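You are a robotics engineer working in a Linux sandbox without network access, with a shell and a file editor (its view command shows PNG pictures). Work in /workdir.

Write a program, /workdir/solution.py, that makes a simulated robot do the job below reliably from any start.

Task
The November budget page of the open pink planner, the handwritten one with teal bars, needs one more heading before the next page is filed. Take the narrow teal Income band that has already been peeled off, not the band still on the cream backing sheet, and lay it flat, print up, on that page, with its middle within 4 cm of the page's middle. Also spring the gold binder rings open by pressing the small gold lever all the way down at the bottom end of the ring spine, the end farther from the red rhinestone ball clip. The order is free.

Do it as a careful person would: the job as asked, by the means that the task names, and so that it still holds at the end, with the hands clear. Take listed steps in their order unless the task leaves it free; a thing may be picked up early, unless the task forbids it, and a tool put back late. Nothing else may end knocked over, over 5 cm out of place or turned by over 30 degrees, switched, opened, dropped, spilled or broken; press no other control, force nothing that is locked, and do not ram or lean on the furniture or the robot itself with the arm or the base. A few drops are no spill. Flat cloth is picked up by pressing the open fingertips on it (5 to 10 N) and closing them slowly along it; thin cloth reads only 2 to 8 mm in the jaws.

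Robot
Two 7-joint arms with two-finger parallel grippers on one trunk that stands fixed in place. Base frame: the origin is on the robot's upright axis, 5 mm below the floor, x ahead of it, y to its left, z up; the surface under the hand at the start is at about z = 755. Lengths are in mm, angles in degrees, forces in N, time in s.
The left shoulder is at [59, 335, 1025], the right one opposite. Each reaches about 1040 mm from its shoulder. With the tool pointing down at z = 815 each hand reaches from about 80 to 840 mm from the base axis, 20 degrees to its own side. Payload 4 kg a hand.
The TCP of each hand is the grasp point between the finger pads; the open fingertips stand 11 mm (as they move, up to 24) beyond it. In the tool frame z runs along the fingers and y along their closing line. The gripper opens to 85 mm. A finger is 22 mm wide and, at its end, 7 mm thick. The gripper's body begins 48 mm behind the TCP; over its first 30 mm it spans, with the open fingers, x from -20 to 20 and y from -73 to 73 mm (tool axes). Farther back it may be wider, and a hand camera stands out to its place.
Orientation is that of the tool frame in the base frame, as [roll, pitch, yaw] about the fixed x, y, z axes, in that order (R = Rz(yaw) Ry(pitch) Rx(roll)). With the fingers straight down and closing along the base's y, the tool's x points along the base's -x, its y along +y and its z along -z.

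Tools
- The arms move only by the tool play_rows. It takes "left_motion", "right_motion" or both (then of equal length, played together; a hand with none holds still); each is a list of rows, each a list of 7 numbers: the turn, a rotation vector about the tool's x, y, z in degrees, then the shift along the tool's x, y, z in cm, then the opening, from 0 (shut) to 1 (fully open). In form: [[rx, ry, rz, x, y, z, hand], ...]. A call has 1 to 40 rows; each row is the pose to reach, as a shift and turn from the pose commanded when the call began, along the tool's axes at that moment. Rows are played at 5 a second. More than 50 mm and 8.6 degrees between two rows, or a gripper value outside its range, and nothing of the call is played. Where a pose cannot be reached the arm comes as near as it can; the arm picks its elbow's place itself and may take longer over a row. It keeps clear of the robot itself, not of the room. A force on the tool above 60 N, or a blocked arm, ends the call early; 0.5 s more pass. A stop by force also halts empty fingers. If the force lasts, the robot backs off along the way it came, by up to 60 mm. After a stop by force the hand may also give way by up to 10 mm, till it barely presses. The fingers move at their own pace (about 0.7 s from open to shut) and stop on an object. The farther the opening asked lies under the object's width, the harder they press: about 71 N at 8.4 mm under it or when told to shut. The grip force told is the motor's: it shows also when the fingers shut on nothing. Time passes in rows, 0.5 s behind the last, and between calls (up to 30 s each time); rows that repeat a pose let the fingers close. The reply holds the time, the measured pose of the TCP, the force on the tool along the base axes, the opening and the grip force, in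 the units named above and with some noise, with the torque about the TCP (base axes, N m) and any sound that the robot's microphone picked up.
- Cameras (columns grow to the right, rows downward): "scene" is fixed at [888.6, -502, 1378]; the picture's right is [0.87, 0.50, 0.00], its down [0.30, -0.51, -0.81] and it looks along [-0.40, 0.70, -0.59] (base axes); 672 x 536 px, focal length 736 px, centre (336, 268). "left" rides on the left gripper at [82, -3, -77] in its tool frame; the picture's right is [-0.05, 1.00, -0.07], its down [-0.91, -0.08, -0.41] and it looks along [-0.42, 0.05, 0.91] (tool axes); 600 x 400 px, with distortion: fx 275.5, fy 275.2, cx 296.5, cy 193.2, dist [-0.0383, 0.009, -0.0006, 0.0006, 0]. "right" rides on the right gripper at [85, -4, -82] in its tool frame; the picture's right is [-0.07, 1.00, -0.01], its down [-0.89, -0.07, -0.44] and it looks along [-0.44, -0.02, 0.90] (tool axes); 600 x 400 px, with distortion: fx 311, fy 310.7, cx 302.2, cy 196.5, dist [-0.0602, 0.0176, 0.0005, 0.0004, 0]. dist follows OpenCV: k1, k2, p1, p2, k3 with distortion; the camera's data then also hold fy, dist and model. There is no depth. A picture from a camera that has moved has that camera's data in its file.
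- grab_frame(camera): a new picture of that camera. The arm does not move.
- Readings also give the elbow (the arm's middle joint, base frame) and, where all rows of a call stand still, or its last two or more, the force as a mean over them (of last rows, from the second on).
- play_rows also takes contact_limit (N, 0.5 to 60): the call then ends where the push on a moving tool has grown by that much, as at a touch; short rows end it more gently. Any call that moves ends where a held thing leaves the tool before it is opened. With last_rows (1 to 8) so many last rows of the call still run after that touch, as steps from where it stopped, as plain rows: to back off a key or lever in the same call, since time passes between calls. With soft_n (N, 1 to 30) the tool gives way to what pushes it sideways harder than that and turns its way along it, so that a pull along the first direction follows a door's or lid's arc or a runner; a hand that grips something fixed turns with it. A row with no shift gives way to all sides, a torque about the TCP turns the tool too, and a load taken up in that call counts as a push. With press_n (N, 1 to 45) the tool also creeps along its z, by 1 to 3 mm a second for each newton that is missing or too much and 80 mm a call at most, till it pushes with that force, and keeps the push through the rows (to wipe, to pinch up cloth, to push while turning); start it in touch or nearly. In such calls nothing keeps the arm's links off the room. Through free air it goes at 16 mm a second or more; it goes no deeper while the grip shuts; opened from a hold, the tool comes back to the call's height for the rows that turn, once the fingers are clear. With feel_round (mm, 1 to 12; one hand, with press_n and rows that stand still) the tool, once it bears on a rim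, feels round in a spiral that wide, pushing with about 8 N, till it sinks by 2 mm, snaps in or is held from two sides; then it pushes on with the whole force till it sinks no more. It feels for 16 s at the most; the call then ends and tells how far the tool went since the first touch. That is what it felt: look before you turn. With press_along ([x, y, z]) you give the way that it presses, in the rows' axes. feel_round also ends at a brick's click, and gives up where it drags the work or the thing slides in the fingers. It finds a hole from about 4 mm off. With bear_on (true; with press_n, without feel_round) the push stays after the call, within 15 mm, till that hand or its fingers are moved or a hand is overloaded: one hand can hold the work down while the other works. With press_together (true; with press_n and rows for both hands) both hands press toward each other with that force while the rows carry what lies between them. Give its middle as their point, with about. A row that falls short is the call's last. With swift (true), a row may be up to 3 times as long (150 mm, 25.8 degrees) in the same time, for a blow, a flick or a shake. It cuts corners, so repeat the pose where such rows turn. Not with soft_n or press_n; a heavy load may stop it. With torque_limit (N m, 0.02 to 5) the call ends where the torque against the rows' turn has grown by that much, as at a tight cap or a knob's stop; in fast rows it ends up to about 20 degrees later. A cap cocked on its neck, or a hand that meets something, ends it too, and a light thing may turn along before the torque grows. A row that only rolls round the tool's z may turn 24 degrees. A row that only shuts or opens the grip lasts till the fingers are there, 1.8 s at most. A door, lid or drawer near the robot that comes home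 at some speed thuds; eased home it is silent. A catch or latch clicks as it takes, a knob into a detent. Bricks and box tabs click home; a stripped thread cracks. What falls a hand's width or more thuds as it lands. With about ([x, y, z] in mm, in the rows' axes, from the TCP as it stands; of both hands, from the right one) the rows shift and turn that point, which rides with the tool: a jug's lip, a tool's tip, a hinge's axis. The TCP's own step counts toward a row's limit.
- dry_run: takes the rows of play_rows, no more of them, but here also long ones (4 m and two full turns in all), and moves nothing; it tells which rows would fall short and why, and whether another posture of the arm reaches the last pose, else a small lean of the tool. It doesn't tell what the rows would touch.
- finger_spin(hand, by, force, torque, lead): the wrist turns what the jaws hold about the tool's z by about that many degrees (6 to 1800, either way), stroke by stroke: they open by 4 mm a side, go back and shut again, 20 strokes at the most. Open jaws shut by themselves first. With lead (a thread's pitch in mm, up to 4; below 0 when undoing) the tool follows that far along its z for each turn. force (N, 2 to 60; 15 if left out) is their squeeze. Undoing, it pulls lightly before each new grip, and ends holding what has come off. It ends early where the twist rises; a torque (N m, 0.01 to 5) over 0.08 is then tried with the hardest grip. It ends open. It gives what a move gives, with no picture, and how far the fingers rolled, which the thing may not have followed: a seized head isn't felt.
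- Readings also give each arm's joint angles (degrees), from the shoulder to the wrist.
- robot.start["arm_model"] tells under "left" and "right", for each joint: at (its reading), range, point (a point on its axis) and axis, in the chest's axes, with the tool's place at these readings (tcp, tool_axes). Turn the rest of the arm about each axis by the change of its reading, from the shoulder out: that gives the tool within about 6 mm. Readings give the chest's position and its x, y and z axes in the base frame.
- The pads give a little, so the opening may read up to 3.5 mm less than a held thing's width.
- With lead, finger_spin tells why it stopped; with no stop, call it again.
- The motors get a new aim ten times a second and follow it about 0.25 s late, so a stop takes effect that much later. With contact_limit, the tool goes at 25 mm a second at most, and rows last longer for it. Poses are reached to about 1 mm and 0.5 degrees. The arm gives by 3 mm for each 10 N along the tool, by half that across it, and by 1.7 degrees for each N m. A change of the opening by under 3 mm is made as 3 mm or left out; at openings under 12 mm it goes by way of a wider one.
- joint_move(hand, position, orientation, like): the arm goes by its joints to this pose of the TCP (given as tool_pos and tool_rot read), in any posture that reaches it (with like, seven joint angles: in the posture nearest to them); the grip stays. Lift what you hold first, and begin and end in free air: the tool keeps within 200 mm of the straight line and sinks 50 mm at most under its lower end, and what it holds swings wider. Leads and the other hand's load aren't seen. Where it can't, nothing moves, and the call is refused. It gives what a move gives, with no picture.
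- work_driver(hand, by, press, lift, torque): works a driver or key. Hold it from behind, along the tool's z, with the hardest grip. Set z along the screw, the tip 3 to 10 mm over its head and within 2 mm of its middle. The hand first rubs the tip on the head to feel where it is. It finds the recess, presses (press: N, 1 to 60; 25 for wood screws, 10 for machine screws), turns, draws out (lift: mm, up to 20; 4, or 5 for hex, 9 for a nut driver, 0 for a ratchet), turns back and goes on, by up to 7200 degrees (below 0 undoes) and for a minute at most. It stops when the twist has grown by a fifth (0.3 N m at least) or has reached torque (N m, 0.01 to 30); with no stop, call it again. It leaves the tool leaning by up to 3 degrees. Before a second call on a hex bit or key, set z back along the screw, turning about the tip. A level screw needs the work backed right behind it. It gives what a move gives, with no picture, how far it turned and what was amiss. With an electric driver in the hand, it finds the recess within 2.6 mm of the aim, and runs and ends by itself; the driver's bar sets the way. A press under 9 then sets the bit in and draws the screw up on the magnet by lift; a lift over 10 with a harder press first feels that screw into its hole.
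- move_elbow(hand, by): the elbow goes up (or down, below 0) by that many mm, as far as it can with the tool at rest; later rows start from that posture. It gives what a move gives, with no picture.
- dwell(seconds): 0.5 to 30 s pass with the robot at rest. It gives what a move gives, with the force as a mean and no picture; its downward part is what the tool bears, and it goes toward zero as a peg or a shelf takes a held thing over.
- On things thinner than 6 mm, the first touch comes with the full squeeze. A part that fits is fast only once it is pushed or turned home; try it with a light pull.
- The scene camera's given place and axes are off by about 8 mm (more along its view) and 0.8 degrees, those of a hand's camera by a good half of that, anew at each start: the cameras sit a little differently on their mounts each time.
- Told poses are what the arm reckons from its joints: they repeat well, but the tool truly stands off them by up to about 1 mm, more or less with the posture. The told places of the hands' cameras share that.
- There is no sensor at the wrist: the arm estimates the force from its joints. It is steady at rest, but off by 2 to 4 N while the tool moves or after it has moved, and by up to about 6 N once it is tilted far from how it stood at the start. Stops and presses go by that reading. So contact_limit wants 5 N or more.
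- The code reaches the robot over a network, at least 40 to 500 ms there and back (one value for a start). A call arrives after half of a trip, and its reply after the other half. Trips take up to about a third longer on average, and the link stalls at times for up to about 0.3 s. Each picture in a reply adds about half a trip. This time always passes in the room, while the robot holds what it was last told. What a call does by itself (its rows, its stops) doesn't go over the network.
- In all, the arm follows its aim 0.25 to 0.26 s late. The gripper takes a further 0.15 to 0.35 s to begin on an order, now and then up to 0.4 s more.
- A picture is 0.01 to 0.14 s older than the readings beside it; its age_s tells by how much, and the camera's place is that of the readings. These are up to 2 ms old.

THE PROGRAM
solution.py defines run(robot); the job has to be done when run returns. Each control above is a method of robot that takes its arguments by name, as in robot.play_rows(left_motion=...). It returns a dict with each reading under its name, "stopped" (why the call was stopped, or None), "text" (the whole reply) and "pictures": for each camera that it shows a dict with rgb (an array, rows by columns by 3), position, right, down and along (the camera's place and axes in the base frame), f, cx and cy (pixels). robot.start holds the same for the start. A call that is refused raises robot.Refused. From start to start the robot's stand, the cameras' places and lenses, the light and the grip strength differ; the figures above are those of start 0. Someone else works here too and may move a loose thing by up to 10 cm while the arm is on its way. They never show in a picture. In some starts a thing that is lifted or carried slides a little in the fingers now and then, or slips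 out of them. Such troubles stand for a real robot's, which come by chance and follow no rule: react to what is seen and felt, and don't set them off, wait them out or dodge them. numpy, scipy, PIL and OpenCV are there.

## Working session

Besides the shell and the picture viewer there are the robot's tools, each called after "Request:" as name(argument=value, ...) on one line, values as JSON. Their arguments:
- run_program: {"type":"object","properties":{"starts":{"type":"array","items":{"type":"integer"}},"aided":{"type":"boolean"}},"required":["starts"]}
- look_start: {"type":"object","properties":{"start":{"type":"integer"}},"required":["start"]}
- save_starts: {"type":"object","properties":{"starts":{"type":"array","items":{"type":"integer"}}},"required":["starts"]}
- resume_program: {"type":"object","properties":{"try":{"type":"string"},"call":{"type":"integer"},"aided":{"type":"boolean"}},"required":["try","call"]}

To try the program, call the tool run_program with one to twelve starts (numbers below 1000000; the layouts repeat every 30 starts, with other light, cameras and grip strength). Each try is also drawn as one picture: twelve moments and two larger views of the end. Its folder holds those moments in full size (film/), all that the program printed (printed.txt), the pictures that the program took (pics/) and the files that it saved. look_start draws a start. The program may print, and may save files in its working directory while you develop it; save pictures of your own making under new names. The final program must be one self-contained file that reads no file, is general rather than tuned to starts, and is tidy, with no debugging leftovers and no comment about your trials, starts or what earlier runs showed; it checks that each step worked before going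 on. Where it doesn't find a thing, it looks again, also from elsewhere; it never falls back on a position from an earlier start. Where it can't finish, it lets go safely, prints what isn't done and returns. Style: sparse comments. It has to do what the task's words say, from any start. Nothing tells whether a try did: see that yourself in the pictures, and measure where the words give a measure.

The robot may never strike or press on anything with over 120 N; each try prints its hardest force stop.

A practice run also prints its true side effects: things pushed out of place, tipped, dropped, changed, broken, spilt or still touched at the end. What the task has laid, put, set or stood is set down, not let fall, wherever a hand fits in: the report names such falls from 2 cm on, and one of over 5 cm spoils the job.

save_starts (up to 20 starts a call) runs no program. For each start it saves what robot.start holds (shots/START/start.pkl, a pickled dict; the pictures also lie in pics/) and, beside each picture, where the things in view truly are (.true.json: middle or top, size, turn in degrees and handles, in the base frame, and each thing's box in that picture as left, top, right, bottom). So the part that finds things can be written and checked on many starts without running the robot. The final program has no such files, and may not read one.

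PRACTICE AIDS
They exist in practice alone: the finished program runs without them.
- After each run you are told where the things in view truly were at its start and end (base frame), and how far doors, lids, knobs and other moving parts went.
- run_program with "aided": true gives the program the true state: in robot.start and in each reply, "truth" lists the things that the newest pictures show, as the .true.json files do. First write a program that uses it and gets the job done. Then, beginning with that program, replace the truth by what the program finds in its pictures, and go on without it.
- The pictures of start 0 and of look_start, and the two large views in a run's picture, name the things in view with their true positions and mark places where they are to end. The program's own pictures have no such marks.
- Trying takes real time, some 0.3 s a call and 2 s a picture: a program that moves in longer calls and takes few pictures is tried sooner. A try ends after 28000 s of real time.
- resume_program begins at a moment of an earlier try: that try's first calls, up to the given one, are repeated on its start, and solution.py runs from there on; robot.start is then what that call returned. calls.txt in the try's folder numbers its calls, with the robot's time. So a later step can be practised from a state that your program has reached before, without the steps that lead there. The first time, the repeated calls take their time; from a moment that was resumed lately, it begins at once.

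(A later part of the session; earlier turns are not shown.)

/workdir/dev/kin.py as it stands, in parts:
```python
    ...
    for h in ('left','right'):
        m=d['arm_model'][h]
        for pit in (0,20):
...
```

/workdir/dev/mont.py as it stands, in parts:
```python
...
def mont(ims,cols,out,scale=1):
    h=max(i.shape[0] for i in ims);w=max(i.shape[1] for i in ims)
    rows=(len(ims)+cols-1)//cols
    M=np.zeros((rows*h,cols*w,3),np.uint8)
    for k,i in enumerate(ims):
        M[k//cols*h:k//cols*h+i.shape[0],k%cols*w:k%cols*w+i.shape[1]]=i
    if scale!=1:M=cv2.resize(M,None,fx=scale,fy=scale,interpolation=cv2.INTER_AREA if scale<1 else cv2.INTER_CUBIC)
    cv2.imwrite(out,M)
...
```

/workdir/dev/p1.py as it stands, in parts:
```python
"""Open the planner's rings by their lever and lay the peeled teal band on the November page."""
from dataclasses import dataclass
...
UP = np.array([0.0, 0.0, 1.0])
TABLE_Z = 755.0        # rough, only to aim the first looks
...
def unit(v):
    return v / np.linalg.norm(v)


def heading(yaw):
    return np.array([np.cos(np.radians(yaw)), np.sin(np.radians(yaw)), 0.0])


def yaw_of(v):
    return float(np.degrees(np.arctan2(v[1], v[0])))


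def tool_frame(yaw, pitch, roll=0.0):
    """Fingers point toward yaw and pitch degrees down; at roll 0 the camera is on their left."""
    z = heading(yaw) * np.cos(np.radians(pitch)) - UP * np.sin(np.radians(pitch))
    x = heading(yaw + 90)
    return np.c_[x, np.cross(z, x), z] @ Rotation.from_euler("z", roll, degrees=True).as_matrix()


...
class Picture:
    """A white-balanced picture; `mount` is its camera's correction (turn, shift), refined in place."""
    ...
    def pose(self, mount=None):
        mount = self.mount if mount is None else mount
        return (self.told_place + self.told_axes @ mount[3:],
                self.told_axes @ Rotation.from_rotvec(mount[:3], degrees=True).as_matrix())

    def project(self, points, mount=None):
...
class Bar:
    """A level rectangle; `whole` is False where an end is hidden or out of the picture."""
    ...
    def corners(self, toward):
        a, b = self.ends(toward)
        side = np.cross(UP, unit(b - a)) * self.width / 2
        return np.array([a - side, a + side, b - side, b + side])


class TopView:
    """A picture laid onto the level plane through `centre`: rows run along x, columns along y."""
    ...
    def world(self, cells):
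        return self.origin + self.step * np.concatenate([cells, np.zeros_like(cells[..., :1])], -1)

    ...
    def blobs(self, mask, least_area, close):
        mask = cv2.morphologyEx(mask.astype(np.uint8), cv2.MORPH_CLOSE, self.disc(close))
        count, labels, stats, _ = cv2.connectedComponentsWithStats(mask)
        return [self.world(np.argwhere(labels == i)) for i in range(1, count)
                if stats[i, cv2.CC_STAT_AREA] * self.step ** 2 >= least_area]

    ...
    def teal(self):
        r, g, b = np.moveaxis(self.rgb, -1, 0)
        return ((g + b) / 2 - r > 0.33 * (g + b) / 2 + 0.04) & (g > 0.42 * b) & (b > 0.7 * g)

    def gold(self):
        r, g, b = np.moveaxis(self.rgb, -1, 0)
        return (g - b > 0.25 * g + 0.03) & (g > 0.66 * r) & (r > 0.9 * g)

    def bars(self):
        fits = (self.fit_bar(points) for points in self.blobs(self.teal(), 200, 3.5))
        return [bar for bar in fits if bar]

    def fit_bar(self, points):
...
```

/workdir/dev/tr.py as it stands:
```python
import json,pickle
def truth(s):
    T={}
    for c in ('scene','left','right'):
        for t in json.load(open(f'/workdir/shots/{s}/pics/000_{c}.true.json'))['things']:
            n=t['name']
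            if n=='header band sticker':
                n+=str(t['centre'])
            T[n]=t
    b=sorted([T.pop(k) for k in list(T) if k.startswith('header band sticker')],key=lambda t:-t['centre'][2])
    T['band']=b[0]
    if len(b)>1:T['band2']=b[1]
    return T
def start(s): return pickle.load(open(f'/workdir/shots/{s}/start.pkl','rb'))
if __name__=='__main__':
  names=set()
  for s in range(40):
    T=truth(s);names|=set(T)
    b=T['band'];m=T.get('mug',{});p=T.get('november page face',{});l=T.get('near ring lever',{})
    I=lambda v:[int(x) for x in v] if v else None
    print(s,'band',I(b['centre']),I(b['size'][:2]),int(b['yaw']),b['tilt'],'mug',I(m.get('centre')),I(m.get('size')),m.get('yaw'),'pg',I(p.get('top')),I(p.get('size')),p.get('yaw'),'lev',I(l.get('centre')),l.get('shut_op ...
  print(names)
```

View /workdir/dev/a.png

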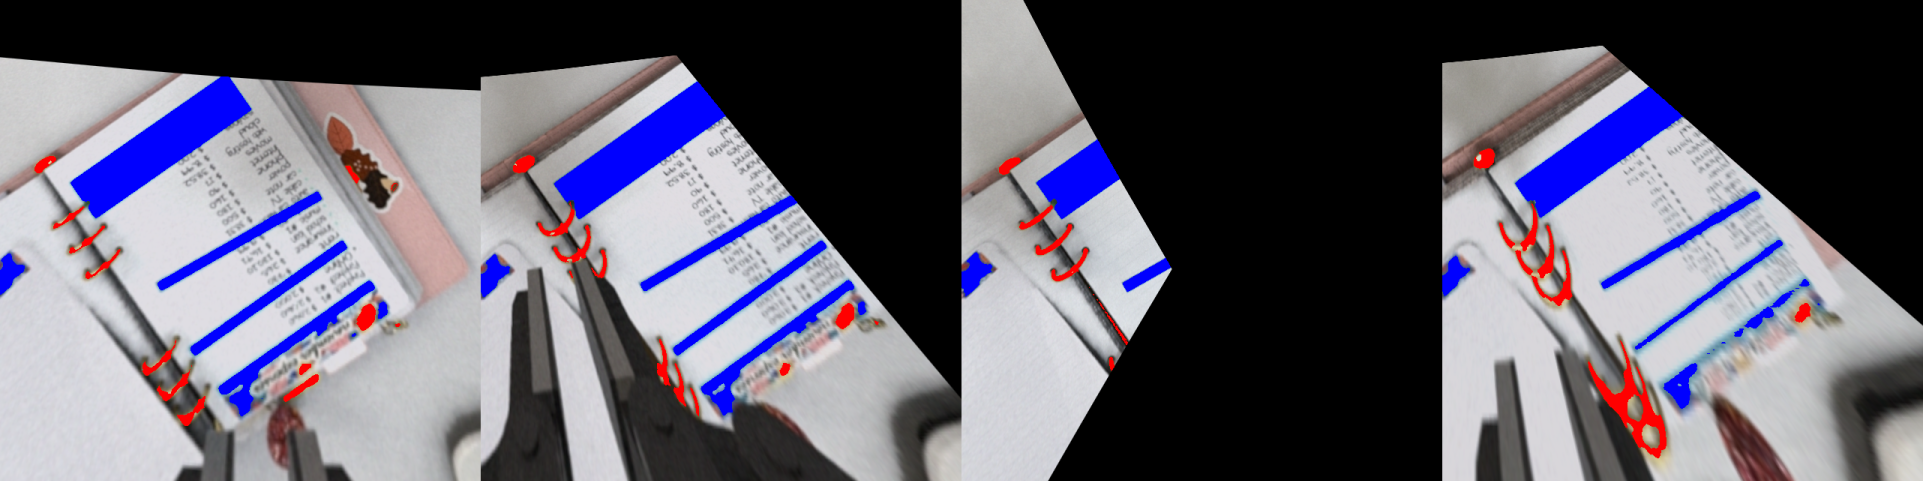

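```bash
cd /workdir; python3 - <<'E'
import re
s=open('dev/p1.py').read()
s=s.replace('''    def bars(self):
        fits = (self.fit_bar(points) for points in self.blobs(self.teal(), 200, 3.5))
''','''    def bars(self, close=3.5):
        fits = (self.fit_bar(points) for points in self.blobs(self.teal(), 200, close))
''')
s+='''

def find_rim(pictures, centre):
    """The mug's rim as the best circle in the level plane through centre: (middle, radius, score)."""
    field = 0
    for picture in pictures:
        view = TopView(picture, centre, 120, 1.0)
        smooth = cv2.GaussianBlur(view.rgb, (0, 0), 0.8)
        slope = np.gradient(smooth, axis=0) + 1j * np.gradient(smooth, axis=1)
        edges = (slope ** 2).mean(-1)
        field = field + edges / (abs(edges) + 0.02 ** 2) / len(pictures)
    i, j = np.mgrid[-54:55, -54:55]
    radii, scores = np.arange(28, 52), []
    for radius in radii:
        ring = np.clip(1 - abs(np.hypot(i, j) - radius), 0, 1)
        kernel = ring / ring.sum() * np.exp(2j * np.arctan2(j, i))
        score = cv2.filter2D(field.real, -1, kernel.real) + cv2.filter2D(field.imag, -1, kernel.imag)
        scores.append(score[65:-65, 65:-65])
    scores = np.array(scores)
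    k, i, j = np.unravel_index(scores.argmax(), scores.shape)
    wall = np.flatnonzero(scores[k:k + 6, i, j] > 0.5 * scores.max())[-1]
    return view.world(np.array([i + 65, j + 65])), float(radii[k] + wall), float(scores.max())


def is_strip(bar):
    return 3 < bar.width < 13 and 60 < bar.length < 160


def is_wide_bar(bar):
    return 20 < bar.width < 40 and 2 * bar.width < bar.length < 160


def band_hints(pictures):
    """Places of teal strips that lie across a round rim, likeliest first."""
    hints = []
    for picture in pictures:
        for bar in TopView(picture, [550, 0, TABLE_Z + 90], 420, 1.0).bars(close=7):
            if is_strip(bar):
                hints.append((find_rim([picture], bar.centre)[2], bar.centre))
    return [(score,centre) for score, centre in sorted(hints, key=lambda hint: -hint[0]) if score > 0.0]


def page_hints(pictures):
    """Places of wide teal bars, longest first."""
    bars = [bar for picture in pictures
            for bar in TopView(picture, [600, 0, TABLE_Z + 12], 450, 1.0).bars() if is_wide_bar(bar)]
    return [bar.centre for bar in sorted(bars, key=lambda bar: -bar.length)]
'''
open('dev/p1.py','w').write(s)
E
cat > dev/t2.py <<'E'
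import sys;sys.path.insert(0,'/workdir/dev')
from p1 import *;from tr import *
import time
for s in range(40):
    d=start(s);T=truth(s);pg=T['november page face'];c0=np.array(pg['top'])-80*heading(pg['yaw']+90)
    t=time.time();P=[Picture(p,np.zeros(6)) for p in d['pictures'].values()]
    print(s,[(round(a,2),int(np.linalg.norm(c-T['band']['centre']))) for a,c in band_hints(P)][:5],[int(np.linalg.norm(c-c0)) for c in page_hints(P)],round(time.time()-t,1),d['left_joint angles'] if not 120<d['left_joint angles'][6] else '')
E
python3 dev/t2.py
```

```text
0 [(0.95, 7), (0.91, 6), (0.9, 13), (0.4, 362), (0.4, 284)] [18, 11, 14] 2.0 
1 [(0.96, 14), (0.89, 23), (0.45, 270), (0.39, 355), (0.36, 377)] [8, 9] 1.8 
2 [(0.94, 9), (0.43, 299), (0.41, 355), (0.38, 383), (0.32, 338)] [19, 9] 1.4 
3 [(0.95, 7), (0.44, 33), (0.42, 338), (0.34, 364), (0.28, 211)] [12, 9, 6] 1.6 
4 [(0.71, 18), (0.53, 26), (0.47, 238), (0.47, 257), (0.43, 353)] [12, 17, 15] 1.5 [31.1, 25.9, 57.6, 89.1, -22.2, 77.3, -151.3]
5 [(0.95, 10), (0.94, 10), (0.43, 269), (0.39, 362), (0.36, 291)] [8, 11] 1.8 
6 [(0.94, 14), (0.93, 14), (0.46, 267), (0.42, 359), (0.36, 384)] [14, 17, 9] 1.8 
7 [(0.95, 32), (0.94, 6), (0.45, 241), (0.43, 387), (0.33, 339)] [15, 21, 16] 1.6 
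8 [(0.96, 5), (0.95, 15), (0.7, 33), (0.47, 244), (0.47, 227)] [17, 15, 5] 2.5 
9 [(0.59, 23), (0.54, 44), (0.42, 249), (0.41, 344), (0.41, 266)] [5, 32, 14] 1.9 [26.9, 27.6, 42.2, 83.1, -18.7, 76.5, -163.5]
10 [(0.95, 13), (0.93, 27), (0.87, 11), (0.42, 362), (0.38, 390)] [28, 17, 8] 1.9 
11 [(0.96, 6), (0.93, 7), (0.43, 360), (0.4, 270), (0.39, 373)] [9, 13] 1.8 
12 [(0.96, 4), (0.94, 12), (0.92, 2), (0.39, 334), (0.37, 252)] [14, 10] 2.2 
13 [(0.96, 12), (0.95, 5), (0.94, 10), (0.44, 264), (0.43, 360)] [13, 7] 1.7 
14 [(0.96, 10), (0.95, 9), (0.39, 267), (0.38, 357), (0.35, 99)] [18, 19, 9] 1.7 
15 [(0.96, 10), (0.93, 22), (0.42, 345), (0.41, 238), (0.31, 427)] [12, 27] 1.6 
16 [(0.95, 7), (0.41, 353), (0.38, 266), (0.34, 382), (0.33, 484)] [27, 8, 24] 1.7 
17 [(0.96, 7), (0.94, 11), (0.94, 6), (0.55, 257), (0.43, 366)] [14, 23] 2.3 
18 [(0.94, 8), (0.94, 1), (0.94, 41), (0.44, 358), (0.39, 258)] [19] 1.8 
19 [(0.94, 14), (0.94, 6), (0.91, 7), (0.45, 376), (0.2, 209)] [28] 1.4 
20 [(0.93, 15), (0.43, 338), (0.26, 420), (0.17, 177), (0.17, 234)] [12, 27] 1.2 
21 [(0.96, 3), (0.95, 69), (0.95, 13), (0.94, 8), (0.43, 348)] [11] 2.0 
22 [(0.93, 38), (0.52, 22), (0.42, 338), (0.41, 279), (0.19, 275)] [13, 21] 1.4 
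23 [(0.94, 39), (0.68, 17), (0.43, 329), (0.36, 353), (0.26, 412)] [20, 7, 9] 1.4 
24 [(0.96, 8), (0.88, 21), (0.49, 27), (0.4, 364), (0.33, 391)] [18, 12, 8] 1.8 
25 [(0.92, 27), (0.82, 26), (0.4, 366), (0.4, 393), (0.24, 137)] [17, 16, 15] 1.4 
26 [(0.95, 6), (0.95, 30), (0.92, 8), (0.47, 74), (0.43, 344)] [16, 12, 14] 1.8 
27 [(0.94, 18), (0.89, 16), (0.84, 63), (0.43, 370), (0.42, 264)] [18, 8] 1.8 
28 [(0.83, 13), (0.77, 13), (0.41, 371), (0.4, 323), (0.34, 394)] [14, 14] 1.7 [27.7, 29.7, 47.9, 83.9, -22.3, 76.2, -158.2]
29 [(0.95, 7), (0.95, 17), (0.42, 380), (0.36, 238), (0.32, 79)] [21, 14] 1.5 
30 [(0.95, 8), (0.95, 6), (0.94, 9), (0.43, 355), (0.4, 273)] [11, 9, 7] 1.6 
31 [(0.95, 14), (0.94, 16), (0.42, 346), (0.36, 370), (0.3, 395)] [22, 15] 1.7 [25.5, 29.5, 47.4, 83.4, -21.9, 76.6, -156.7]
32 [(0.72, 18), (0.44, 396), (0.38, 329), (0.38, 302), (0.34, 122)] [22, 9, 4] 1.8 
33 [(0.92, 14), (0.89, 4), (0.41, 335), (0.4, 284), (0.25, 421)] [16, 9, 8] 1.5 [25.4, 30.7, 47.6, 78.6, -22.5, 80.3, -158.2]
34 [(0.94, 18), (0.88, 39), (0.45, 355), (0.42, 239), (0.42, 255)] [11, 13, 25] 1.9 [26.2, 27.6, 42.0, 85.7, -18.8, 74.1, -162.2]
35 [(0.94, 12), (0.45, 265), (0.43, 281), (0.41, 288), (0.41, 352)] [15, 13] 1.9 
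36 [(0.94, 24), (0.57, 15), (0.42, 336), (0.24, 114)] [11, 12, 4] 1.1 
37 [(0.96, 21), (0.95, 7), (0.44, 344), (0.4, 256), (0.36, 371)] [14] 1.8 
38 [(0.95, 1), (0.42, 331), (0.42, 259), (0.32, 355), (0.27, 113)] [20, 4] 1.7 
39 [(0.96, 18), (0.62, 29), (0.47, 246), (0.42, 38), (0.27, 204)] [6, 10, 18] 1.3 
```

```bash
cd /workdir; sed -i 's/return \[(score,centre) for score, centre in sorted(hints, key=lambda hint: -hint\[0\]) if score > 0.0\]/return [centre for score, centre in sorted(hints, key=lambda hint: -hint[0]) if score > 0.52]/' dev/p1.py
cat > dev/p2.py <<'E'


def see_strip(picture, near, within=70):
    """The whole narrow teal strip closest to `near`, taken to lie at that height."""
    strips = [bar for bar in TopView(picture, near, within + 90).bars(close=5)
              if is_strip(bar) and bar.whole and bar.length > 100 and gap(bar.centre, near) < within]
    return min(strips, key=lambda bar: gap(bar.centre, near), default=None)


@dataclass
class Page:
    """The November page, known by its wide foot bar and the ring lever beside that bar."""
    foot: np.ndarray      # the bar's ends: at the spine, at the outer edge
    lever: np.ndarray

    @property
    def outward(self):
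        return heading(yaw_of(self.foot[1] - self.foot[0]))

    @property
    def upward(self):
        side = np.cross(UP, self.outward)
        return side if side @ (self.foot[0] - self.lever) > 0 else -side

    @property
    def middle(self):
        return self.foot.mean(0) + gap(*self.foot) * (0.625 * self.upward + 0.05 * self.outward)

    def points(self):
        return np.vstack([self.foot, self.lever])


def see_lever(picture, near, within):
    view = TopView(picture, near, within + 20, 0.25)
    knobs = [points.mean(0) for points in view.blobs(view.gold(), 35, 4)
             if np.ptp(points, axis=0).max() < 24]
    return min((knob for knob in knobs if gap(knob, near) < within), key=lambda knob: gap(knob, near), default=None)


def see_page(picture, near, within=60):
    """The page whose foot bar lies near `near`. The lever is the gold knob off one of the bar's corners."""
    for bar in TopView(picture, near, within + 90).bars():
        if not (is_wide_bar(bar) and bar.whole and 3.6 < bar.length / bar.width < 5):
            continue
        for foot in (bar.ends(), bar.ends()[::-1]):
            outward = unit(foot[1] - foot[0])
            for side in (np.cross(UP, outward), np.cross(outward, UP)):
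                lever = see_lever(picture, foot[0] + bar.length * (0.25 * side - 0.11 * outward) - 3 * UP, 10)
                if lever is not None:
                    return Page(foot, lever)
    return None


def triangulate(sightings, calibrate=True):
    """Points seen in several pictures of one camera; refines that camera's mount along with them.

    Gives None where the pictures disagree, as when the thing was moved in between.
    """
    sightings = [(picture, picture.project(points), points) for picture, points in sightings]
    while len(sightings) >= (4 if calibrate else 2):
        mount, guess = sightings[-1][0].mount, sightings[-1][2]

        def misses(x):
            return np.array([picture.project(x[6:].reshape(-1, 3), x[:6]) - pixels
                             for picture, pixels, _ in sightings])

        def residuals(x):
            prior = x[:6] / np.repeat([0.4, 4.0], 3) if calibrate else 100 * (x[:6] - mount)
            return np.r_[misses(x).ravel() / 0.6, prior]

        x = least_squares(residuals, np.r_[mount, guess.ravel()]).x
        worst = np.linalg.norm(misses(x), axis=2).max(1)
        note("tri", x[:6], x[6:], worst)
        if worst.max() < 2.5:
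            mount[:] = x[:6]
            return x[6:].reshape(-1, 3)
        del sightings[worst.argmax()]
    return None


# ---------------------------------------------------------------- motion

class Trouble(Exception):
    """A step did not work out."""


class Arm:
    def __init__(self, robot, hand):
        self.robot, self.hand = robot, hand
        self.mount = np.zeros(6)
        self.read(robot.start)
        self.grip = min(robot.start[f"{hand}_grip_width"] / 85, 1.0)
        self.shoulder = np.add(robot.start["chest position"], robot.start["arm_model"][hand]["point"][1])
        place, axes = Picture(robot.start["pictures"][hand], self.mount).pose()
        self.eye = self.rot.T @ (place - self.pos)
        self.sight = self.rot.T @ axes @ unit([0, -0.18, 1])    # a line of sight clear of the fingers

    def read(self, reply):
        self.pos = np.array(reply[f"{self.hand}_tool_pos"], float)
        self.rot = Rotation.from_euler("xyz", reply[f"{self.hand}_tool_rot"], degrees=True).as_matrix()
        self.force = np.array(reply[f"{self.hand}_contact_force"], float)
        return reply

    def is_at(self, pos, rot):
        return gap(pos, self.pos) < 5 and Rotation.from_matrix(rot.T @ self.rot).magnitude() < np.radians(2.5)

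    def move(self, pos=None, rot=None, grip=None, step=35.0, rest=0, **options):
        """Go in a straight line, `step` mm a row."""
        shift = np.zeros(3) if pos is None else self.rot.T @ (pos - self.pos)
        turn = np.zeros(3) if rot is None else Rotation.from_matrix(self.rot.T @ rot).as_rotvec(degrees=True)
        self.grip = self.grip if grip is None else grip
        count = int(np.clip(np.ceil(max(np.linalg.norm(shift) / step, np.linalg.norm(turn) / 7.5)), 1, 40 - rest))
        rows = [np.r_[turn * k / count, shift * k / count / 10, self.grip].tolist() for k in range(1, count + 1)]
        return self.read(self.robot.play_rows(**{f"{self.hand}_motion": rows + rows[-1:] * rest}, **options))

    def repose(self, pos, rot, posture):
        """Go through free air into the posture nearest to the given joint angles."""
        try:
            self.read(self.robot.joint_move(
                hand=self.hand, position=pos.tolist(), like=[float(angle) for angle in posture],
                orientation=Rotation.from_matrix(rot).as_euler("xyz", degrees=True).tolist()))
        except self.robot.Refused as why:
            note("refused", str(why))
            self.move(pos, rot)

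    def look(self):
        return Picture(self.robot.grab_frame(camera=self.hand)["pictures"][self.hand], self.mount)

    def face(self, target, distance, pitch, roll, swing=0.0, repose=False):
        """Aim the hand's camera at target, turned by `swing` off the line from the shoulder."""
        rot = tool_frame(yaw_of(target - self.shoulder) + swing, pitch, roll)
        pos = target - rot @ (self.eye + distance * self.sight)
        if repose:
            twist = roll - 90 if self.hand == "left" else 90 - roll
            self.repose(pos, rot, [15, 45, -25, 80, 20, 50, twist])
        else:
            self.move(pos, rot)


# ---------------------------------------------------------------- the job

FINGERTIP = 22.5       # shut fingertips beyond the TCP
FINGER_THICKNESS = 7.0
FINGER_WIDTH = 22.0
GRASP_DEPTH = 12.0     # the band's centre line beyond the TCP
LAY_PITCH = 52.0
PRESS_PITCH = 75.0
LEVEL_POSTURE = [60, 55, -25, 110, 110, 90, -65]
SEARCH_SPOTS = [(600, 50), (750, -150), (750, 200), (450, 250), (450, -150)]


class Job:
    def __init__(self, robot):
        self.robot = robot
        self.left, self.right = Arm(robot, "left"), Arm(robot, "right")
        self.first_pictures = [Picture(data, np.zeros(6)) for data in robot.start["pictures"].values()]
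        self.page = None

    def search(self, arm, hints, measure, what):
        """Follow up hints from the first pictures, then from new ones taken from elsewhere."""
        def looks():
            yield self.first_pictures
            yield [Picture(self.robot.grab_frame(camera="scene")["pictures"]["scene"], np.zeros(6)), arm.look()]
            for x, y in SEARCH_SPOTS:
                arm.face(np.array([x, y, TABLE_Z]), 400, 65, 90)
                yield [arm.look()]

        for pictures in looks():
            for hint in hints(pictures)[:1]:
                found = measure(hint)
                if found:
                    return found
        raise Trouble(f"{what} was not found")

    def park(self, arm):
        """Lift the hand and take it to its own side."""
        arm.move(arm.pos + UP * max(TABLE_Z + 250 - arm.pos[2], 0))
        side = np.sign(arm.shoulder[1])
        arm.move(np.array([520, 330 * side, TABLE_Z + 270]), tool_frame(0, 70, 90 + 60 * side), grip=1.0)

    def measure_page(self, near):
        arm, sightings = self.right, []
        arm.face(near, 320, 60, -40)
        for view in [None, (240, 70, -30), (230, 55, 30, -20), (220, 68, 100), (240, 60, 170, 15)]:
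            if view:
                arm.face(0.7 * near + 0.3 * page.lever, *view)
            picture = arm.look()
            seen = see_page(picture, near, 130)
            if seen:
                page, near = seen, seen.foot.mean(0)
                sightings.append((picture, page.points()))
            elif not sightings:
                return None
        points = triangulate(sightings)
        return None if points is None else Page(points[:2], points[2])

    def open_rings(self):
        arm = self.right
        self.page = page = self.search(arm, page_hints, self.measure_page, "the November page")
        note("page", page.points(), page.middle)
        rot = tool_frame(yaw_of(page.upward), PRESS_PITCH)
        touch = page.lever + 2 * page.upward - rot @ [0, FINGER_THICKNESS, FINGERTIP]
        arm.move(touch + 60 * UP - 15 * page.upward, rot, grip=0.0)
        seen = see_lever(arm.look(), page.lever, 8)
        note("lever check", seen)
        arm.move(touch + 9 * UP, rot, step=15)
        reply = arm.move(touch - 16 * UP, rot, step=1.2, contact_limit=18)
        note("press", arm.pos - touch, arm.force, "click" in reply["text"])
        arm.move(touch + 60 * UP - 15 * page.upward, rot, step=15)
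        arm.look()
        arm.face(page.lever, 200, 55, -40)
        arm.look()

    def measure_band(self, near):
        arm, sightings = self.left, []
        arm.face(near, 310, 70, 210, repose=True)
        for view in [None, (210, 75, 200), (200, 60, 120, 20), (200, 80, 20), (290, 52, 90, -45)]:
            if view:
                arm.face(near, *view)
            picture = arm.look()
            seen = see_strip(picture, near)
            if seen:
                toward = sightings[0][1][1] - sightings[0][1][0] if sightings else None
                near = seen.centre
                sightings.append((picture, seen.ends(toward)))
            elif not sightings:
                return None
        ends = triangulate(sightings)
        if ends is None:
            return None
        band = Bar(ends.mean(0), heading(yaw_of(ends[1] - ends[0])), gap(*ends), 8.0)
        return band, find_rim([picture for picture, _ in sightings], band.centre)

    def take_band(self):
        arm = self.right
        band, (rim, radius, score) = self.search(self.left, band_hints, self.measure_band, "the peeled band")
        along = band.axis * np.sign(band.axis[1])
        forward = np.cross(along, UP)
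        end = band.centre + along * band.length / 2
        behind = max((rim - band.centre) @ forward - (FINGERTIP - GRASP_DEPTH), 0)
        room = (end - rim) @ along - np.sqrt(max(radius ** 2 - behind ** 2, 0))
        inset = min(room - FINGER_WIDTH / 2 - 6, 16)
        note("band", band.centre, yaw_of(along), band.length, rim, radius, score, room, inset)
        rot = tool_frame(yaw_of(forward), 0)
        grasp = end - inset * along - GRASP_DEPTH * forward + 1.5 * UP
        arm.repose(grasp - 40 * forward + 110 * UP - 60 * along, tool_frame(yaw_of(forward), 20), LEVEL_POSTURE)
        arm.move(grasp - 50 * forward + 50 * UP, rot, grip=0.35)
        self.left.look()
        arm.move(grasp - 50 * forward, rot, step=15)
        note("check", see_strip(self.left.look(), band.centre))
        arm.move(grasp, rot, step=8, contact_limit=10)
        self.left.look()
        arm.move(grip=0.0, rest=2)
        arm.move(grasp + 40 * UP, rot, step=10)
        note("held", see_strip(self.left.look(), band.centre + 41.5 * UP))
        return rot.T @ (band.centre + 1.5 * UP - grasp)

    def lay_band(self, held):
        arm, page = self.right, self.page
        swing = yaw_of(-page.outward) - yaw_of(page.middle - self.left.shoulder)
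        self.left.face(page.middle - 30 * page.upward, 350, 45, 90, swing)
        rot = tool_frame(yaw_of(page.upward), LAY_PITCH)
        spot = page.middle - 4 * page.upward - rot @ held
        arm.move(spot + 120 * UP - 120 * page.upward, rot)
        seen = see_page(self.left.look(), page.foot.mean(0), 130)
        note("page again", seen and seen.points())
        arm.move(spot + 35 * UP, rot, step=20)
        arm.move(spot, rot, step=1.5, contact_limit=6)
        note("down", arm.pos - spot, arm.force)
        self.left.look()
        arm.move(arm.pos + 3 * UP)
        arm.move(grip=0.16, rest=3)
        arm.move(arm.pos - 25 * page.upward + 5 * UP, step=5)
        arm.move(spot + 120 * UP - 120 * page.upward, rot)
        note("laid", see_strip(self.left.look(), page.middle))


def run(robot):
    job = Job(robot)
    job.open_rings()
    job.park(job.right)
    job.lay_band(job.take_band())
E
python3 - <<'E'
s=open('/workdir/dev/p1.py').read()
s=s.replace('''def heading(yaw):''','''def gap(a, b):
    return float(np.linalg.norm(a - b))


def heading(yaw):''').replace("return v / np.linalg.norm(v)","return np.asarray(v) / np.linalg.norm(v)")
open('/workdir/dev/p1.py','w').write(s)
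E
cat > dev/wrap.py <<'E'


import pickle as _pickle
_LOG = []
def note(*a):
    import copy; _LOG.append(("note", copy.deepcopy([vars(x) if isinstance(x, (Bar, Page)) else x for x in a]), None))
class _Spy:
    def __init__(s, r): s._r = r; s.start = r.start; s.Refused = r.Refused; _LOG.append(("start", {}, r.start))
    def __getattr__(s, n):
        def f(**k):
            try: d = getattr(s._r, n)(**k)
            except s.Refused as e:
                note("REFUSED", n, str(e)); raise
            _LOG.append((n, k, d)); return d
        return f
_run = run
def run(robot):
    try: _run(_Spy(robot))
    finally: _pickle.dump(_LOG, open("log.pkl", "wb"))
E
cat > dev/show.py <<'E'
import sys,glob,pickle,numpy as np
np.set_printoptions(precision=1,suppress=True,linewidth=250)
def F(x):
    if isinstance(x,dict):return '{'+' '.join(F(v) for v in x.values())+'}'
    if isinstance(x,np.ndarray):return '['+' '.join(f'{v:.1f}' for v in x.ravel())+']'
    if isinstance(x,float):return f'{x:.2f}'
    return str(x)
def extra(d):return [l for l in d['text'].split('\n') if not l.startswith(('left_','right_','clock','chest','taken','left joints','right joints'))]
if __name__=='__main__':
  for r in sorted(glob.glob(f'/workdir/runs/{sys.argv[1]}')):
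    print('==',r);v=len(sys.argv)>2;i=0
    for n,k,d in pickle.load(open(r+'/log.pkl','rb')):
        if n=='note':print('  #',*map(F,k));continue
        if n=='start':continue
        i+=1
        if 'clock' not in d:continue
        h=k.get('hand') or ('left' if 'left_motion' in k else 'right')
        if v or extra(d):print(i,n[:5],h[0],d['clock'],np.rint(d[h+'_tool_pos']).astype(int),np.rint(d[h+'_joint angles']).astype(int),*[e[:150] for e in extra(d)])
E
cat dev/p1.py dev/p2.py dev/wrap.py > solution.py
```

```text
(no output)
```

Request:
run_program(starts=[2,20,23], aided=true)

```text
start 2: the program crashed; ended at 69 s after 38 calls; force stops 0; side effects: none; picture: runs/007_start2/film.png
truly, at the start (base frame, mm): header band sticker middle [388.0, 19.0, 854.0], turned -74.0 degrees; november page face top [712.0, 47.0, 767.0], turned -60.0 degrees; near ring lever middle [659.0, -80.0, 762.0], turned to 0.0 degrees (shut 0.0, open 27.0); equals key middle [554.0, 270.0, 766.0], slid to -0.0 (shut 0.0, open 2.0); plus key middle [575.0, 267.0, 766.0], slid to -0.0 (shut 0.0, open 2.0); point key middle [557.0, 293.0, 766.0], slid to -0.0 (shut 0.0, open 2.0); minus key middle [597.0, 265.0, 766.0], slid to -0.0 (shut 0.0, open 2.0); three key middle [578.0, 291.0, 766.0], slid to -0.0 (shut 0.0, open 2.0); times key middle [618.0, 262.0, 766.0], slid to -0.0 (shut 0.0, open 2.0); six key middle [599.0, 288.0, 766.0], slid to -0.0 (shut 0.0, open 2.0); double zero key middle [560.0, 317.0, 766.0], slid to -0.0 (shut 0.0, open 2.0); two key middle [581.0, 314.0, 766.0], slid to -0.0 (shut 0.0, open 2.0); nine key middle [621.0, 286.0, 766.0], slid to -0.0 (shut 0.0, open 2.0); divide key middle [639.0, 260.0, 766.0], slid to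 -0.0 (shut 0.0, open 2.0); five key middle [602.0, 311.0, 766.0], slid to -0.0 (shut 0.0, open 2.0); zero key middle [563.0, 340.0, 766.0], slid to -0.0 (shut 0.0, open 2.0)
truly, at the end (base frame, mm): header band sticker middle [388.0, 19.0, 854.0], turned -74.0 degrees; november page face top [712.0, 47.0, 767.0], turned -60.0 degrees; near ring lever middle [658.0, -80.0, 758.0], turned to 27.0 degrees (shut 0.0, open 27.0); washi tape roll middle [554.0, -340.0, 760.0], turned -62.0 degrees; washi tape roll middle [567.0, -396.0, 760.0], turned -12.0 degrees; patterned tray middle [590.0, -361.0, 758.0], turned -31.0 degrees; mug middle [413.0, 4.0, 802.0], turned -91.0 degrees; washi tape roll middle [618.0, -330.0, 760.0], turned 88.0 degrees; washi tape roll middle [623.0, -387.0, 760.0], turned 38.0 degrees; header band sticker middle [521.0, -120.0, 752.0], turned -70.0 degrees; header backing sheet middle [531.0, -117.0, 751.0], turned -70.0 degrees; bill stub middle [542.0, -589.0, 752.0], turned -38.0 degrees; bill stub middle [627.0, -589.0, 751.0], turned -90.0 degrees; leaf strip second bend middle [757.0, -141.0, 772.0], turned to -15.4 degrees (shut -100.0, open 150.0); leaf strip first bend middle [746.0, -128.0, 770.0], turned to 14.9 degrees (shut -100.0, open 150.0); quarter middle [811.0, -341.0, 756.0], turned -77.0 degrees
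truly, parts that move: near ring lever turns from 0 (shut) to 27 (open) degrees: 0 at the start, 0 to 27 on the way, 27 at the end; equals key slides from 0 (shut) to 2 (open) mm: -0 at the start, -0 to -0 on the way, -0 at the end; plus key slides from 0 (shut) to 2 (open) mm: -0 at the start, -0 to -0 on the way, -0 at the end; point key slides from 0 (shut) to 2 (open) mm: -0 at the start, -0 to -0 on the way, -0 at the end; minus key slides from 0 (shut) to 2 (open) mm: -0 at the start, -0 to -0 on the way, -0 at the end; three key slides from 0 (shut) to 2 (open) mm: -0 at the start, -0 to -0 on the way, -0 at the end; times key slides from 0 (shut) to 2 (open) mm: -0 at the start, -0 to -0 on the way, -0 at the end; six key slides from 0 (shut) to 2 (open) mm: -0 at the start, -0 to -0 on the way, -0 at the end
Traceback (most recent call last):
  File "solution.py", line 514, in run
    try: _run(_Spy(robot))
         ~~~~^^^^^^^^^^^^^
  File "solution.py", line 496, in run
    job.lay_band(job.take_band())
                 ~~~~~~~~~~~~~^^
  File "solution.py", line 450, in take_band
    band, (rim, radius, score) = self.search(self.left, band_hints, self.measure_band, "the peeled band")
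                                 ~~~~~~~~~~~^^^^^^^^^^^^^^^^^^^^^^^^^^^^^^^^^^^^^^^^^^^^^^^^^^^^^^^^^^^^^
  File "solution.py", line 387, in search
    raise Trouble(f"{what} was not found")
<run_path>.Trouble: the peeled band was not found

start 20: the program crashed; ended at 85 s after 40 calls; force stops 0; side effects: none; picture: runs/007_start20/film.png
truly, at the start (base frame, mm): header band sticker middle [522.0, 55.0, 839.0], turned -96.0 degrees; november page face top [799.0, 81.0, 762.0], turned -57.0 degrees; near ring lever middle [753.0, -48.0, 757.0], turned to 0.0 degrees (shut 0.0, open 27.0); equals key middle [531.0, 372.0, 761.0], slid to -0.0 (shut 0.0, open 2.0); plus key middle [551.0, 364.0, 761.0], slid to -0.0 (shut 0.0, open 2.0); minus key middle [571.0, 356.0, 761.0], slid to -0.0 (shut 0.0, open 2.0); times key middle [591.0, 349.0, 761.0], slid to -0.0 (shut 0.0, open 2.0); point key middle [539.0, 393.0, 761.0], slid to -0.0 (shut 0.0, open 2.0); three key middle [559.0, 386.0, 761.0], slid to -0.0 (shut 0.0, open 2.0); divide key middle [611.0, 341.0, 761.0], slid to -0.0 (shut 0.0, open 2.0); six key middle [579.0, 378.0, 761.0], slid to -0.0 (shut 0.0, open 2.0); nine key middle [600.0, 371.0, 761.0], slid to -0.0 (shut 0.0, open 2.0); percent key middle [620.0, 363.0, 761.0], slid to -0.0 (shut 0.0, open 2.0); double zero key middle [548.0, 415.0, 761.0], slid to -0.0 (shut 0.0, open 2.0); two key middle [568.0, 408.0, 761.0], slid to -0.0 (shut 0.0, open 2.0); five key middle [588.0, 400.0, 761.0], slid to -0.0 (shut 0.0, open 2.0)
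truly, at the end (base frame, mm): header band sticker middle [522.0, 55.0, 839.0], turned -96.0 degrees; november page face top [799.0, 82.0, 762.0], turned -57.0 degrees; near ring lever middle [753.0, -48.0, 753.0], turned to 27.0 degrees (shut 0.0, open 27.0); mug middle [504.0, 22.0, 793.0], turned -88.0 degrees; washi tape roll middle [698.0, -343.0, 756.0], turned -80.0 degrees; washi tape roll middle [694.0, -394.0, 755.0], turned -30.0 degrees; patterned tray middle [724.0, -371.0, 753.0], turned -49.0 degrees; header band sticker middle [593.0, -124.0, 747.0], turned -92.0 degrees; header backing sheet middle [603.0, -125.0, 746.0], turned -92.0 degrees; washi tape roll middle [745.0, -402.0, 756.0], turned 20.0 degrees; washi tape roll middle [757.0, -352.0, 756.0], turned 70.0 degrees; plus key middle [551.0, 364.0, 761.0], slid to -0.0 (shut 0.0, open 2.0); minus key middle [571.0, 356.0, 761.0], slid to -0.0 (shut 0.0, open 2.0); equals key middle [531.0, 372.0, 761.0], slid to -0.0 (shut 0.0, open 2.0); times key middle [591.0, 349.0, 761.0], slid to -0.0 (shut 0.0, open 2.0); divide key middle [611.0, 341.0, 761.0], slid to -0.0 (shut 0.0, open 2.0)
truly, parts that move: near ring lever turns from 0 (shut) to 27 (open) degrees: 0 at the start, 0 to 27 on the way, 27 at the end; equals key slides from 0 (shut) to 2 (open) mm: -0 at the start, -0 to -0 on the way, -0 at the end; plus key slides from 0 (shut) to 2 (open) mm: -0 at the start, -0 to -0 on the way, -0 at the end; minus key slides from 0 (shut) to 2 (open) mm: -0 at the start, -0 to -0 on the way, -0 at the end; times key slides from 0 (shut) to 2 (open) mm: -0 at the start, -0 to -0 on the way, -0 at the end; point key slides from 0 (shut) to 2 (open) mm: -0 at the start, -0 to -0 on the way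, -0 at the end; three key slides from 0 (shut) to 2 (open) mm: -0 at the start, -0 to -0 on the way, -0 at the end; divide key slides from 0 (shut) to 2 (open) mm: -0 at the start, -0 to -0 on the way, -0 at the end
Traceback (most recent call last):
  File "solution.py", line 514, in run
    try: _run(_Spy(robot))
         ~~~~^^^^^^^^^^^^^
  File "solution.py", line 496, in run
    job.lay_band(job.take_band())
                 ~~~~~~~~~~~~~^^
  File "solution.py", line 450, in take_band
    band, (rim, radius, score) = self.search(self.left, band_hints, self.measure_band, "the peeled band")
                                 ~~~~~~~~~~~^^^^^^^^^^^^^^^^^^^^^^^^^^^^^^^^^^^^^^^^^^^^^^^^^^^^^^^^^^^^^
  File "solution.py", line 387, in search
    raise Trouble(f"{what} was not found")
<run_path>.Trouble: the peeled band was not found

start 23: the program crashed; ended at 109 s after 44 calls; force stops 0; side effects: none; picture: runs/007_start23/film.png
truly, at the start (base frame, mm): header band sticker middle [514.0, -19.0, 859.0], turned -108.0 degrees; november page face top [784.0, -46.0, 772.0], turned -66.0 degrees; near ring lever middle [719.0, -166.0, 768.0], turned to 0.0 degrees (shut 0.0, open 27.0); mug middle [482.0, -61.0, 808.0], turned -97.0 degrees; header band sticker middle [546.0, -209.0, 758.0], turned -104.0 degrees; header backing sheet middle [556.0, -212.0, 757.0], turned -104.0 degrees; washi tape roll middle [590.0, -395.0, 767.0], turned -82.0 degrees; equals key middle [594.0, 178.0, 772.0], slid to -0.0 (shut 0.0, open 2.0); washi tape roll middle [584.0, -445.0, 766.0], turned -32.0 degrees; point key middle [594.0, 202.0, 772.0], slid to -0.0 (shut 0.0, open 2.0); patterned tray middle [614.0, -423.0, 763.0], turned -51.0 degrees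; plus key middle [616.0, 178.0, 772.0], slid to -0.0 (shut 0.0, open 2.0); double zero key middle [594.0, 225.0, 772.0], slid to -0.0 (shut 0.0, open 2.0); three key middle [616.0, 202.0, 772.0], slid to -0.0 (shut 0.0, open 2.0); washi tape roll middle [647.0, -406.0, 766.0], turned 68.0 degrees; minus key middle [637.0, 178.0, 772.0], slid to -0.0 (shut 0.0, open 2.0)
truly, at the end (base frame, mm): header band sticker middle [514.0, -19.0, 859.0], turned -108.0 degrees; november page face top [784.0, -46.0, 772.0], turned -66.0 degrees; near ring lever middle [718.0, -167.0, 764.0], turned to 27.0 degrees (shut 0.0, open 27.0); mug middle [482.0, -61.0, 808.0], turned -97.0 degrees; washi tape roll middle [590.0, -395.0, 767.0], turned -82.0 degrees; washi tape roll middle [584.0, -445.0, 766.0], turned -32.0 degrees; patterned tray middle [614.0, -423.0, 763.0], turned -51.0 degrees; header band sticker middle [546.0, -209.0, 758.0], turned -104.0 degrees; header backing sheet middle [556.0, -212.0, 757.0], turned -104.0 degrees; washi tape roll middle [647.0, -406.0, 766.0], turned 68.0 degrees; washi tape roll middle [634.0, -455.0, 766.0], turned 18.0 degrees; equals key middle [594.0, 178.0, 772.0], slid to -0.0 (shut 0.0, open 2.0); plus key middle [616.0, 178.0, 772.0], slid to -0.0 (shut 0.0, open 2.0); point key middle [594.0, 202.0, 772.0], slid to -0.0 (shut 0.0, open 2.0); minus key middle [637.0, 178.0, 772.0], slid to -0.0 (shut 0.0, open 2.0); three key middle [616.0, 202.0, 772.0], slid to -0.0 (shut 0.0, open 2.0)
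truly, parts that move: near ring lever turns from 0 (shut) to 27 (open) degrees: 0 at the start, 0 to 27 on the way, 27 at the end; equals key slides from 0 (shut) to 2 (open) mm: -0 at the start, -0 to -0 on the way, -0 at the end; point key slides from 0 (shut) to 2 (open) mm: -0 at the start, -0 to -0 on the way, -0 at the end; plus key slides from 0 (shut) to 2 (open) mm: -0 at the start, -0 to -0 on the way, -0 at the end; double zero key slides from 0 (shut) to 2 (open) mm: -0 at the start, -0 to -0 on the way, -0 at the end; three key slides from 0 (shut) to 2 (open) mm: -0 at the start, -0 to -0 on the way, -0 at the end; minus key slides from 0 (shut) to 2 (open) mm: -0 at the start, -0 to -0 on the way, -0 at the end; november budget page edge turns from -50 (shut) to 50 (open) degrees: 0 at the start, 0 to 0 on the way, 0 at the end
Traceback (most recent call last):
  File "solution.py", line 514, in run
    try: _run(_Spy(robot))
         ~~~~^^^^^^^^^^^^^
  File "solution.py", line 496, in run
    job.lay_band(job.take_band())
                 ~~~~~~~~~~~~~^^
  File "solution.py", line 450, in take_band
    band, (rim, radius, score) = self.search(self.left, band_hints, self.measure_band, "the peeled band")
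                                 ~~~~~~~~~~~^^^^^^^^^^^^^^^^^^^^^^^^^^^^^^^^^^^^^^^^^^^^^^^^^^^^^^^^^^^^^
  File "solution.py", line 387, in search
    raise Trouble(f"{what} was not found")
<run_path>.Trouble: the peeled band was not found
```

```bash
cd /workdir; python3 dev/show.py '007_start2' v; python3 dev/show.py '007_start2?'
```

```text
== /workdir/runs/007_start2
1 play_ r 2.6 [544 -37 958] [  5  28 -39 103  42  31  91]
3 play_ r 4.0 [610 -39 909] [  7  42 -37  85  37  44  92]
5 play_ r 6.9 [577 -47 882] [ 50  33  20 108  33  10   0]
7 play_ r 9.3 [601 -56 878] [25 36 -2 93  1 29 -9]
9 play_ r 11.6 [590 -78 886] [ 15  32  -6 104 -27  17 -32]
  # tri [-0.1 0.1 0.0 2.1 2.3 0.2] [682.3 -53.4 764.8 615.6 53.3 764.5 659.0 -80.2 759.7] [0.2 0.2 0.2 0.3]
  # page [682.3 -53.4 764.8 615.6 53.3 764.5 659.0 -80.2 759.7] [712.3 46.9 764.7]
11 play_ r 16.8 [637 -93 840] [  3  49 -33  81  32  43  78]
  # lever check [659.2 -79.9 759.7]
13 play_ r 18.3 [650 -86 789] [  5  54 -30  80  35  39  76]
14 play_ r 22.0 [649 -87 782] [  6  55 -29  81  35  38  76] heard: click stopped in row 16 (right hand): the force on the tool changed by as much as was asked; the commanded pose now lies on the row's line, as far along as 
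  # press [-1.0 -1.0 2.5] [-0.7 -1.3 1.2] True
15 play_ r 23.4 [638 -94 839] [  3  49 -32  81  32  43  78]
17 play_ r 25.3 [ 618 -103  859] [ 18  35  -5 109  62   2  70]
19 play_ r 27.2 [ 618 -102 1005] [ -7  27 -42  98  40  31  98]
20 play_ r 30.4 [ 519 -331 1025] [-22  10 -26 104   8  47  53]
21 joint l 33.9 [ 339   67 1057] [ 21  -3 -21 110  -2  52 124]
25 play_ l 39.5 [ 500  114 1041] [ 24   9  -2 103  -1  43   3]
27 play_ l 43.2 [ 659  -76 1042] [32 42 -3 51  2 62  0]
29 play_ l 46.2 [ 636  233 1042] [10 21  2 86 -3 48  4]
31 play_ l 49.3 [ 337  284 1042] [ 11 -21   2 128  -1  48   4]
33 joint l 56.5 [ 340   59 1058] [ 31  -2 -12 110  -1  52 122]
35 play_ l 60.4 [ 384  -53 1041] [ 40  11 -10 101   2  44   0]
37 joint l 68.6 [ 338   75 1057] [ 26  -3 -15 111  -2  52 123]
== /workdir/runs/007_start20
  # tri [-0.1 -0.1 0.0 0.8 2.7 0.2] [775.1 -19.9 763.5 703.6 82.5 762.3 753.5 -47.5 758.1] [0.3 0.3 0.4 0.3]
  # page [775.1 -19.9 763.5 703.6 82.5 762.3 753.5 -47.5 758.1] [799.8 81.1 762.9]
  # lever check [753.0 -47.9 758.1]
14 play_ r 28.0 [743 -54 777] [ 18  64  -5  52   1  50 104] heard: click stopped in row 20 (right hand): the force on the tool changed by as much as was asked; the commanded pose now lies on the row's line, as far along as 
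  # press [-1.7 -1.0 -0.7] [-2.4 -0.9 -0.8] True
== /workdir/runs/007_start23
  # tri [-0.0 -0.0 -0.1 0.6 -6.0 -1.1] [744.0 -143.2 774.1 687.8 -29.8 773.6 718.1 -167.4 768.8] [0.4 0.2 0.3 0.3]
  # page [744.0 -143.2 774.1 687.8 -29.8 773.6 718.1 -167.4 768.8] [784.0 -45.7 773.8]
  # lever check [718.7 -167.7 768.8]
14 play_ r 33.2 [ 707 -174  787] [-10  63 -48  73  53  50  71] heard: click stopped in row 20 (right hand): the force on the tool changed by as much as was asked; the commanded pose now lies on the row's line, as far along as 
  # press [-1.3 -1.4 -1.5] [-2.0 -3.9 2.7] True
```

```bash
cd /workdir; cat > dev/u.py <<'E'
import sys,glob,pickle;sys.path.insert(0,'/workdir/dev')
from tr import *;from mont import mont
exec(open('/workdir/dev/p1.py').read()+open('/workdir/dev/p2.py').read())
from show import F
def note(*a):pass
def log(r):return pickle.load(open(glob.glob(f'/workdir/runs/{r}')[0]+'/log.pkl','rb'))
def pics(r,cam):
    m=np.zeros(6);return [Picture(d['pictures'][cam],m) for n,k,d in log(r) if n=='grab_frame' and k['camera']==cam]
def img(V,mask=None):
    i=np.clip(V.rgb[...,::-1]*200,0,255).astype(np.uint8).copy()
    if mask is not None:cv2.drawContours(i,cv2.findContours(mask.astype(np.uint8),cv2.RETR_LIST,cv2.CHAIN_APPROX_NONE)[0],-1,(0,0,255),1)
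    return i
E
cat > dev/t3.py <<'E'
from u import *
ims=[]
for s in (2,20,23):
    P=pics(f'007_start{s}','left')[0];c=np.array(truth(s)['band']['centre']);V=TopView(P,c,110)
    print([F(vars(b)) for b in V.bars(5)]);ims.append(img(V,V.teal()))
for s in (2,20,23):
    P=pics(f'007_start{s}','right')[0];c=np.array(truth(s)['near ring lever']['centre']);V=TopView(P,c+[0,40,3],110)
    print([F(vars(b)) for b in V.bars()]);ims.append(img(V,V.teal()|V.gold()))
    print([see_page(P,c+[0,70,3],130) is not None for P in pics(f'007_start{s}','right')])
mont(ims,3,'/workdir/dev/a.png')
E
python3 dev/t3.py
```

```text
['{[444.8 -61.1 854.0] [-0.3 0.9 0.0] 64.52 4.44 False}']
['{[523.3 31.2 839.0] [0.1 1.0 0.0] 80.70 8.03 True}', '{[530.9 96.6 839.0] [0.1 1.0 0.0] 40.01 6.08 True}']
['{[503.9 -51.8 859.0] [0.3 1.0 0.0] 61.80 7.75 True}', '{[523.1 8.2 859.0] [0.3 1.0 0.0] 52.14 5.69 True}']
['{[643.7 -1.2 765.0] [-0.5 0.8 0.0] 124.55 28.99 True}', '{[723.1 -106.3 765.0] [-0.7 0.7 0.0] 22.24 12.38 True}', '{[756.2 48.4 765.0] [-0.5 0.8 0.0] 52.25 5.98 False}']
[True, True, True, True, False, False, False, False]
['{[738.4 33.3 760.0] [-0.6 0.8 0.0] 125.75 29.82 True}', '{[824.3 -67.8 760.0] [-0.8 0.6 0.0] 22.16 12.77 True}', '{[853.0 87.1 760.0] [-0.6 0.8 0.0] 39.07 6.22 False}']
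[True, True, True, True, False, False, False, False]
['{[723.9 -90.5 771.0] [-0.4 0.9 0.0] 129.70 30.63 True}', '{[794.7 -206.7 771.0] [-0.7 0.7 0.0] 23.74 13.83 True}']
[True, True, True, True, False, False, False, False]
```

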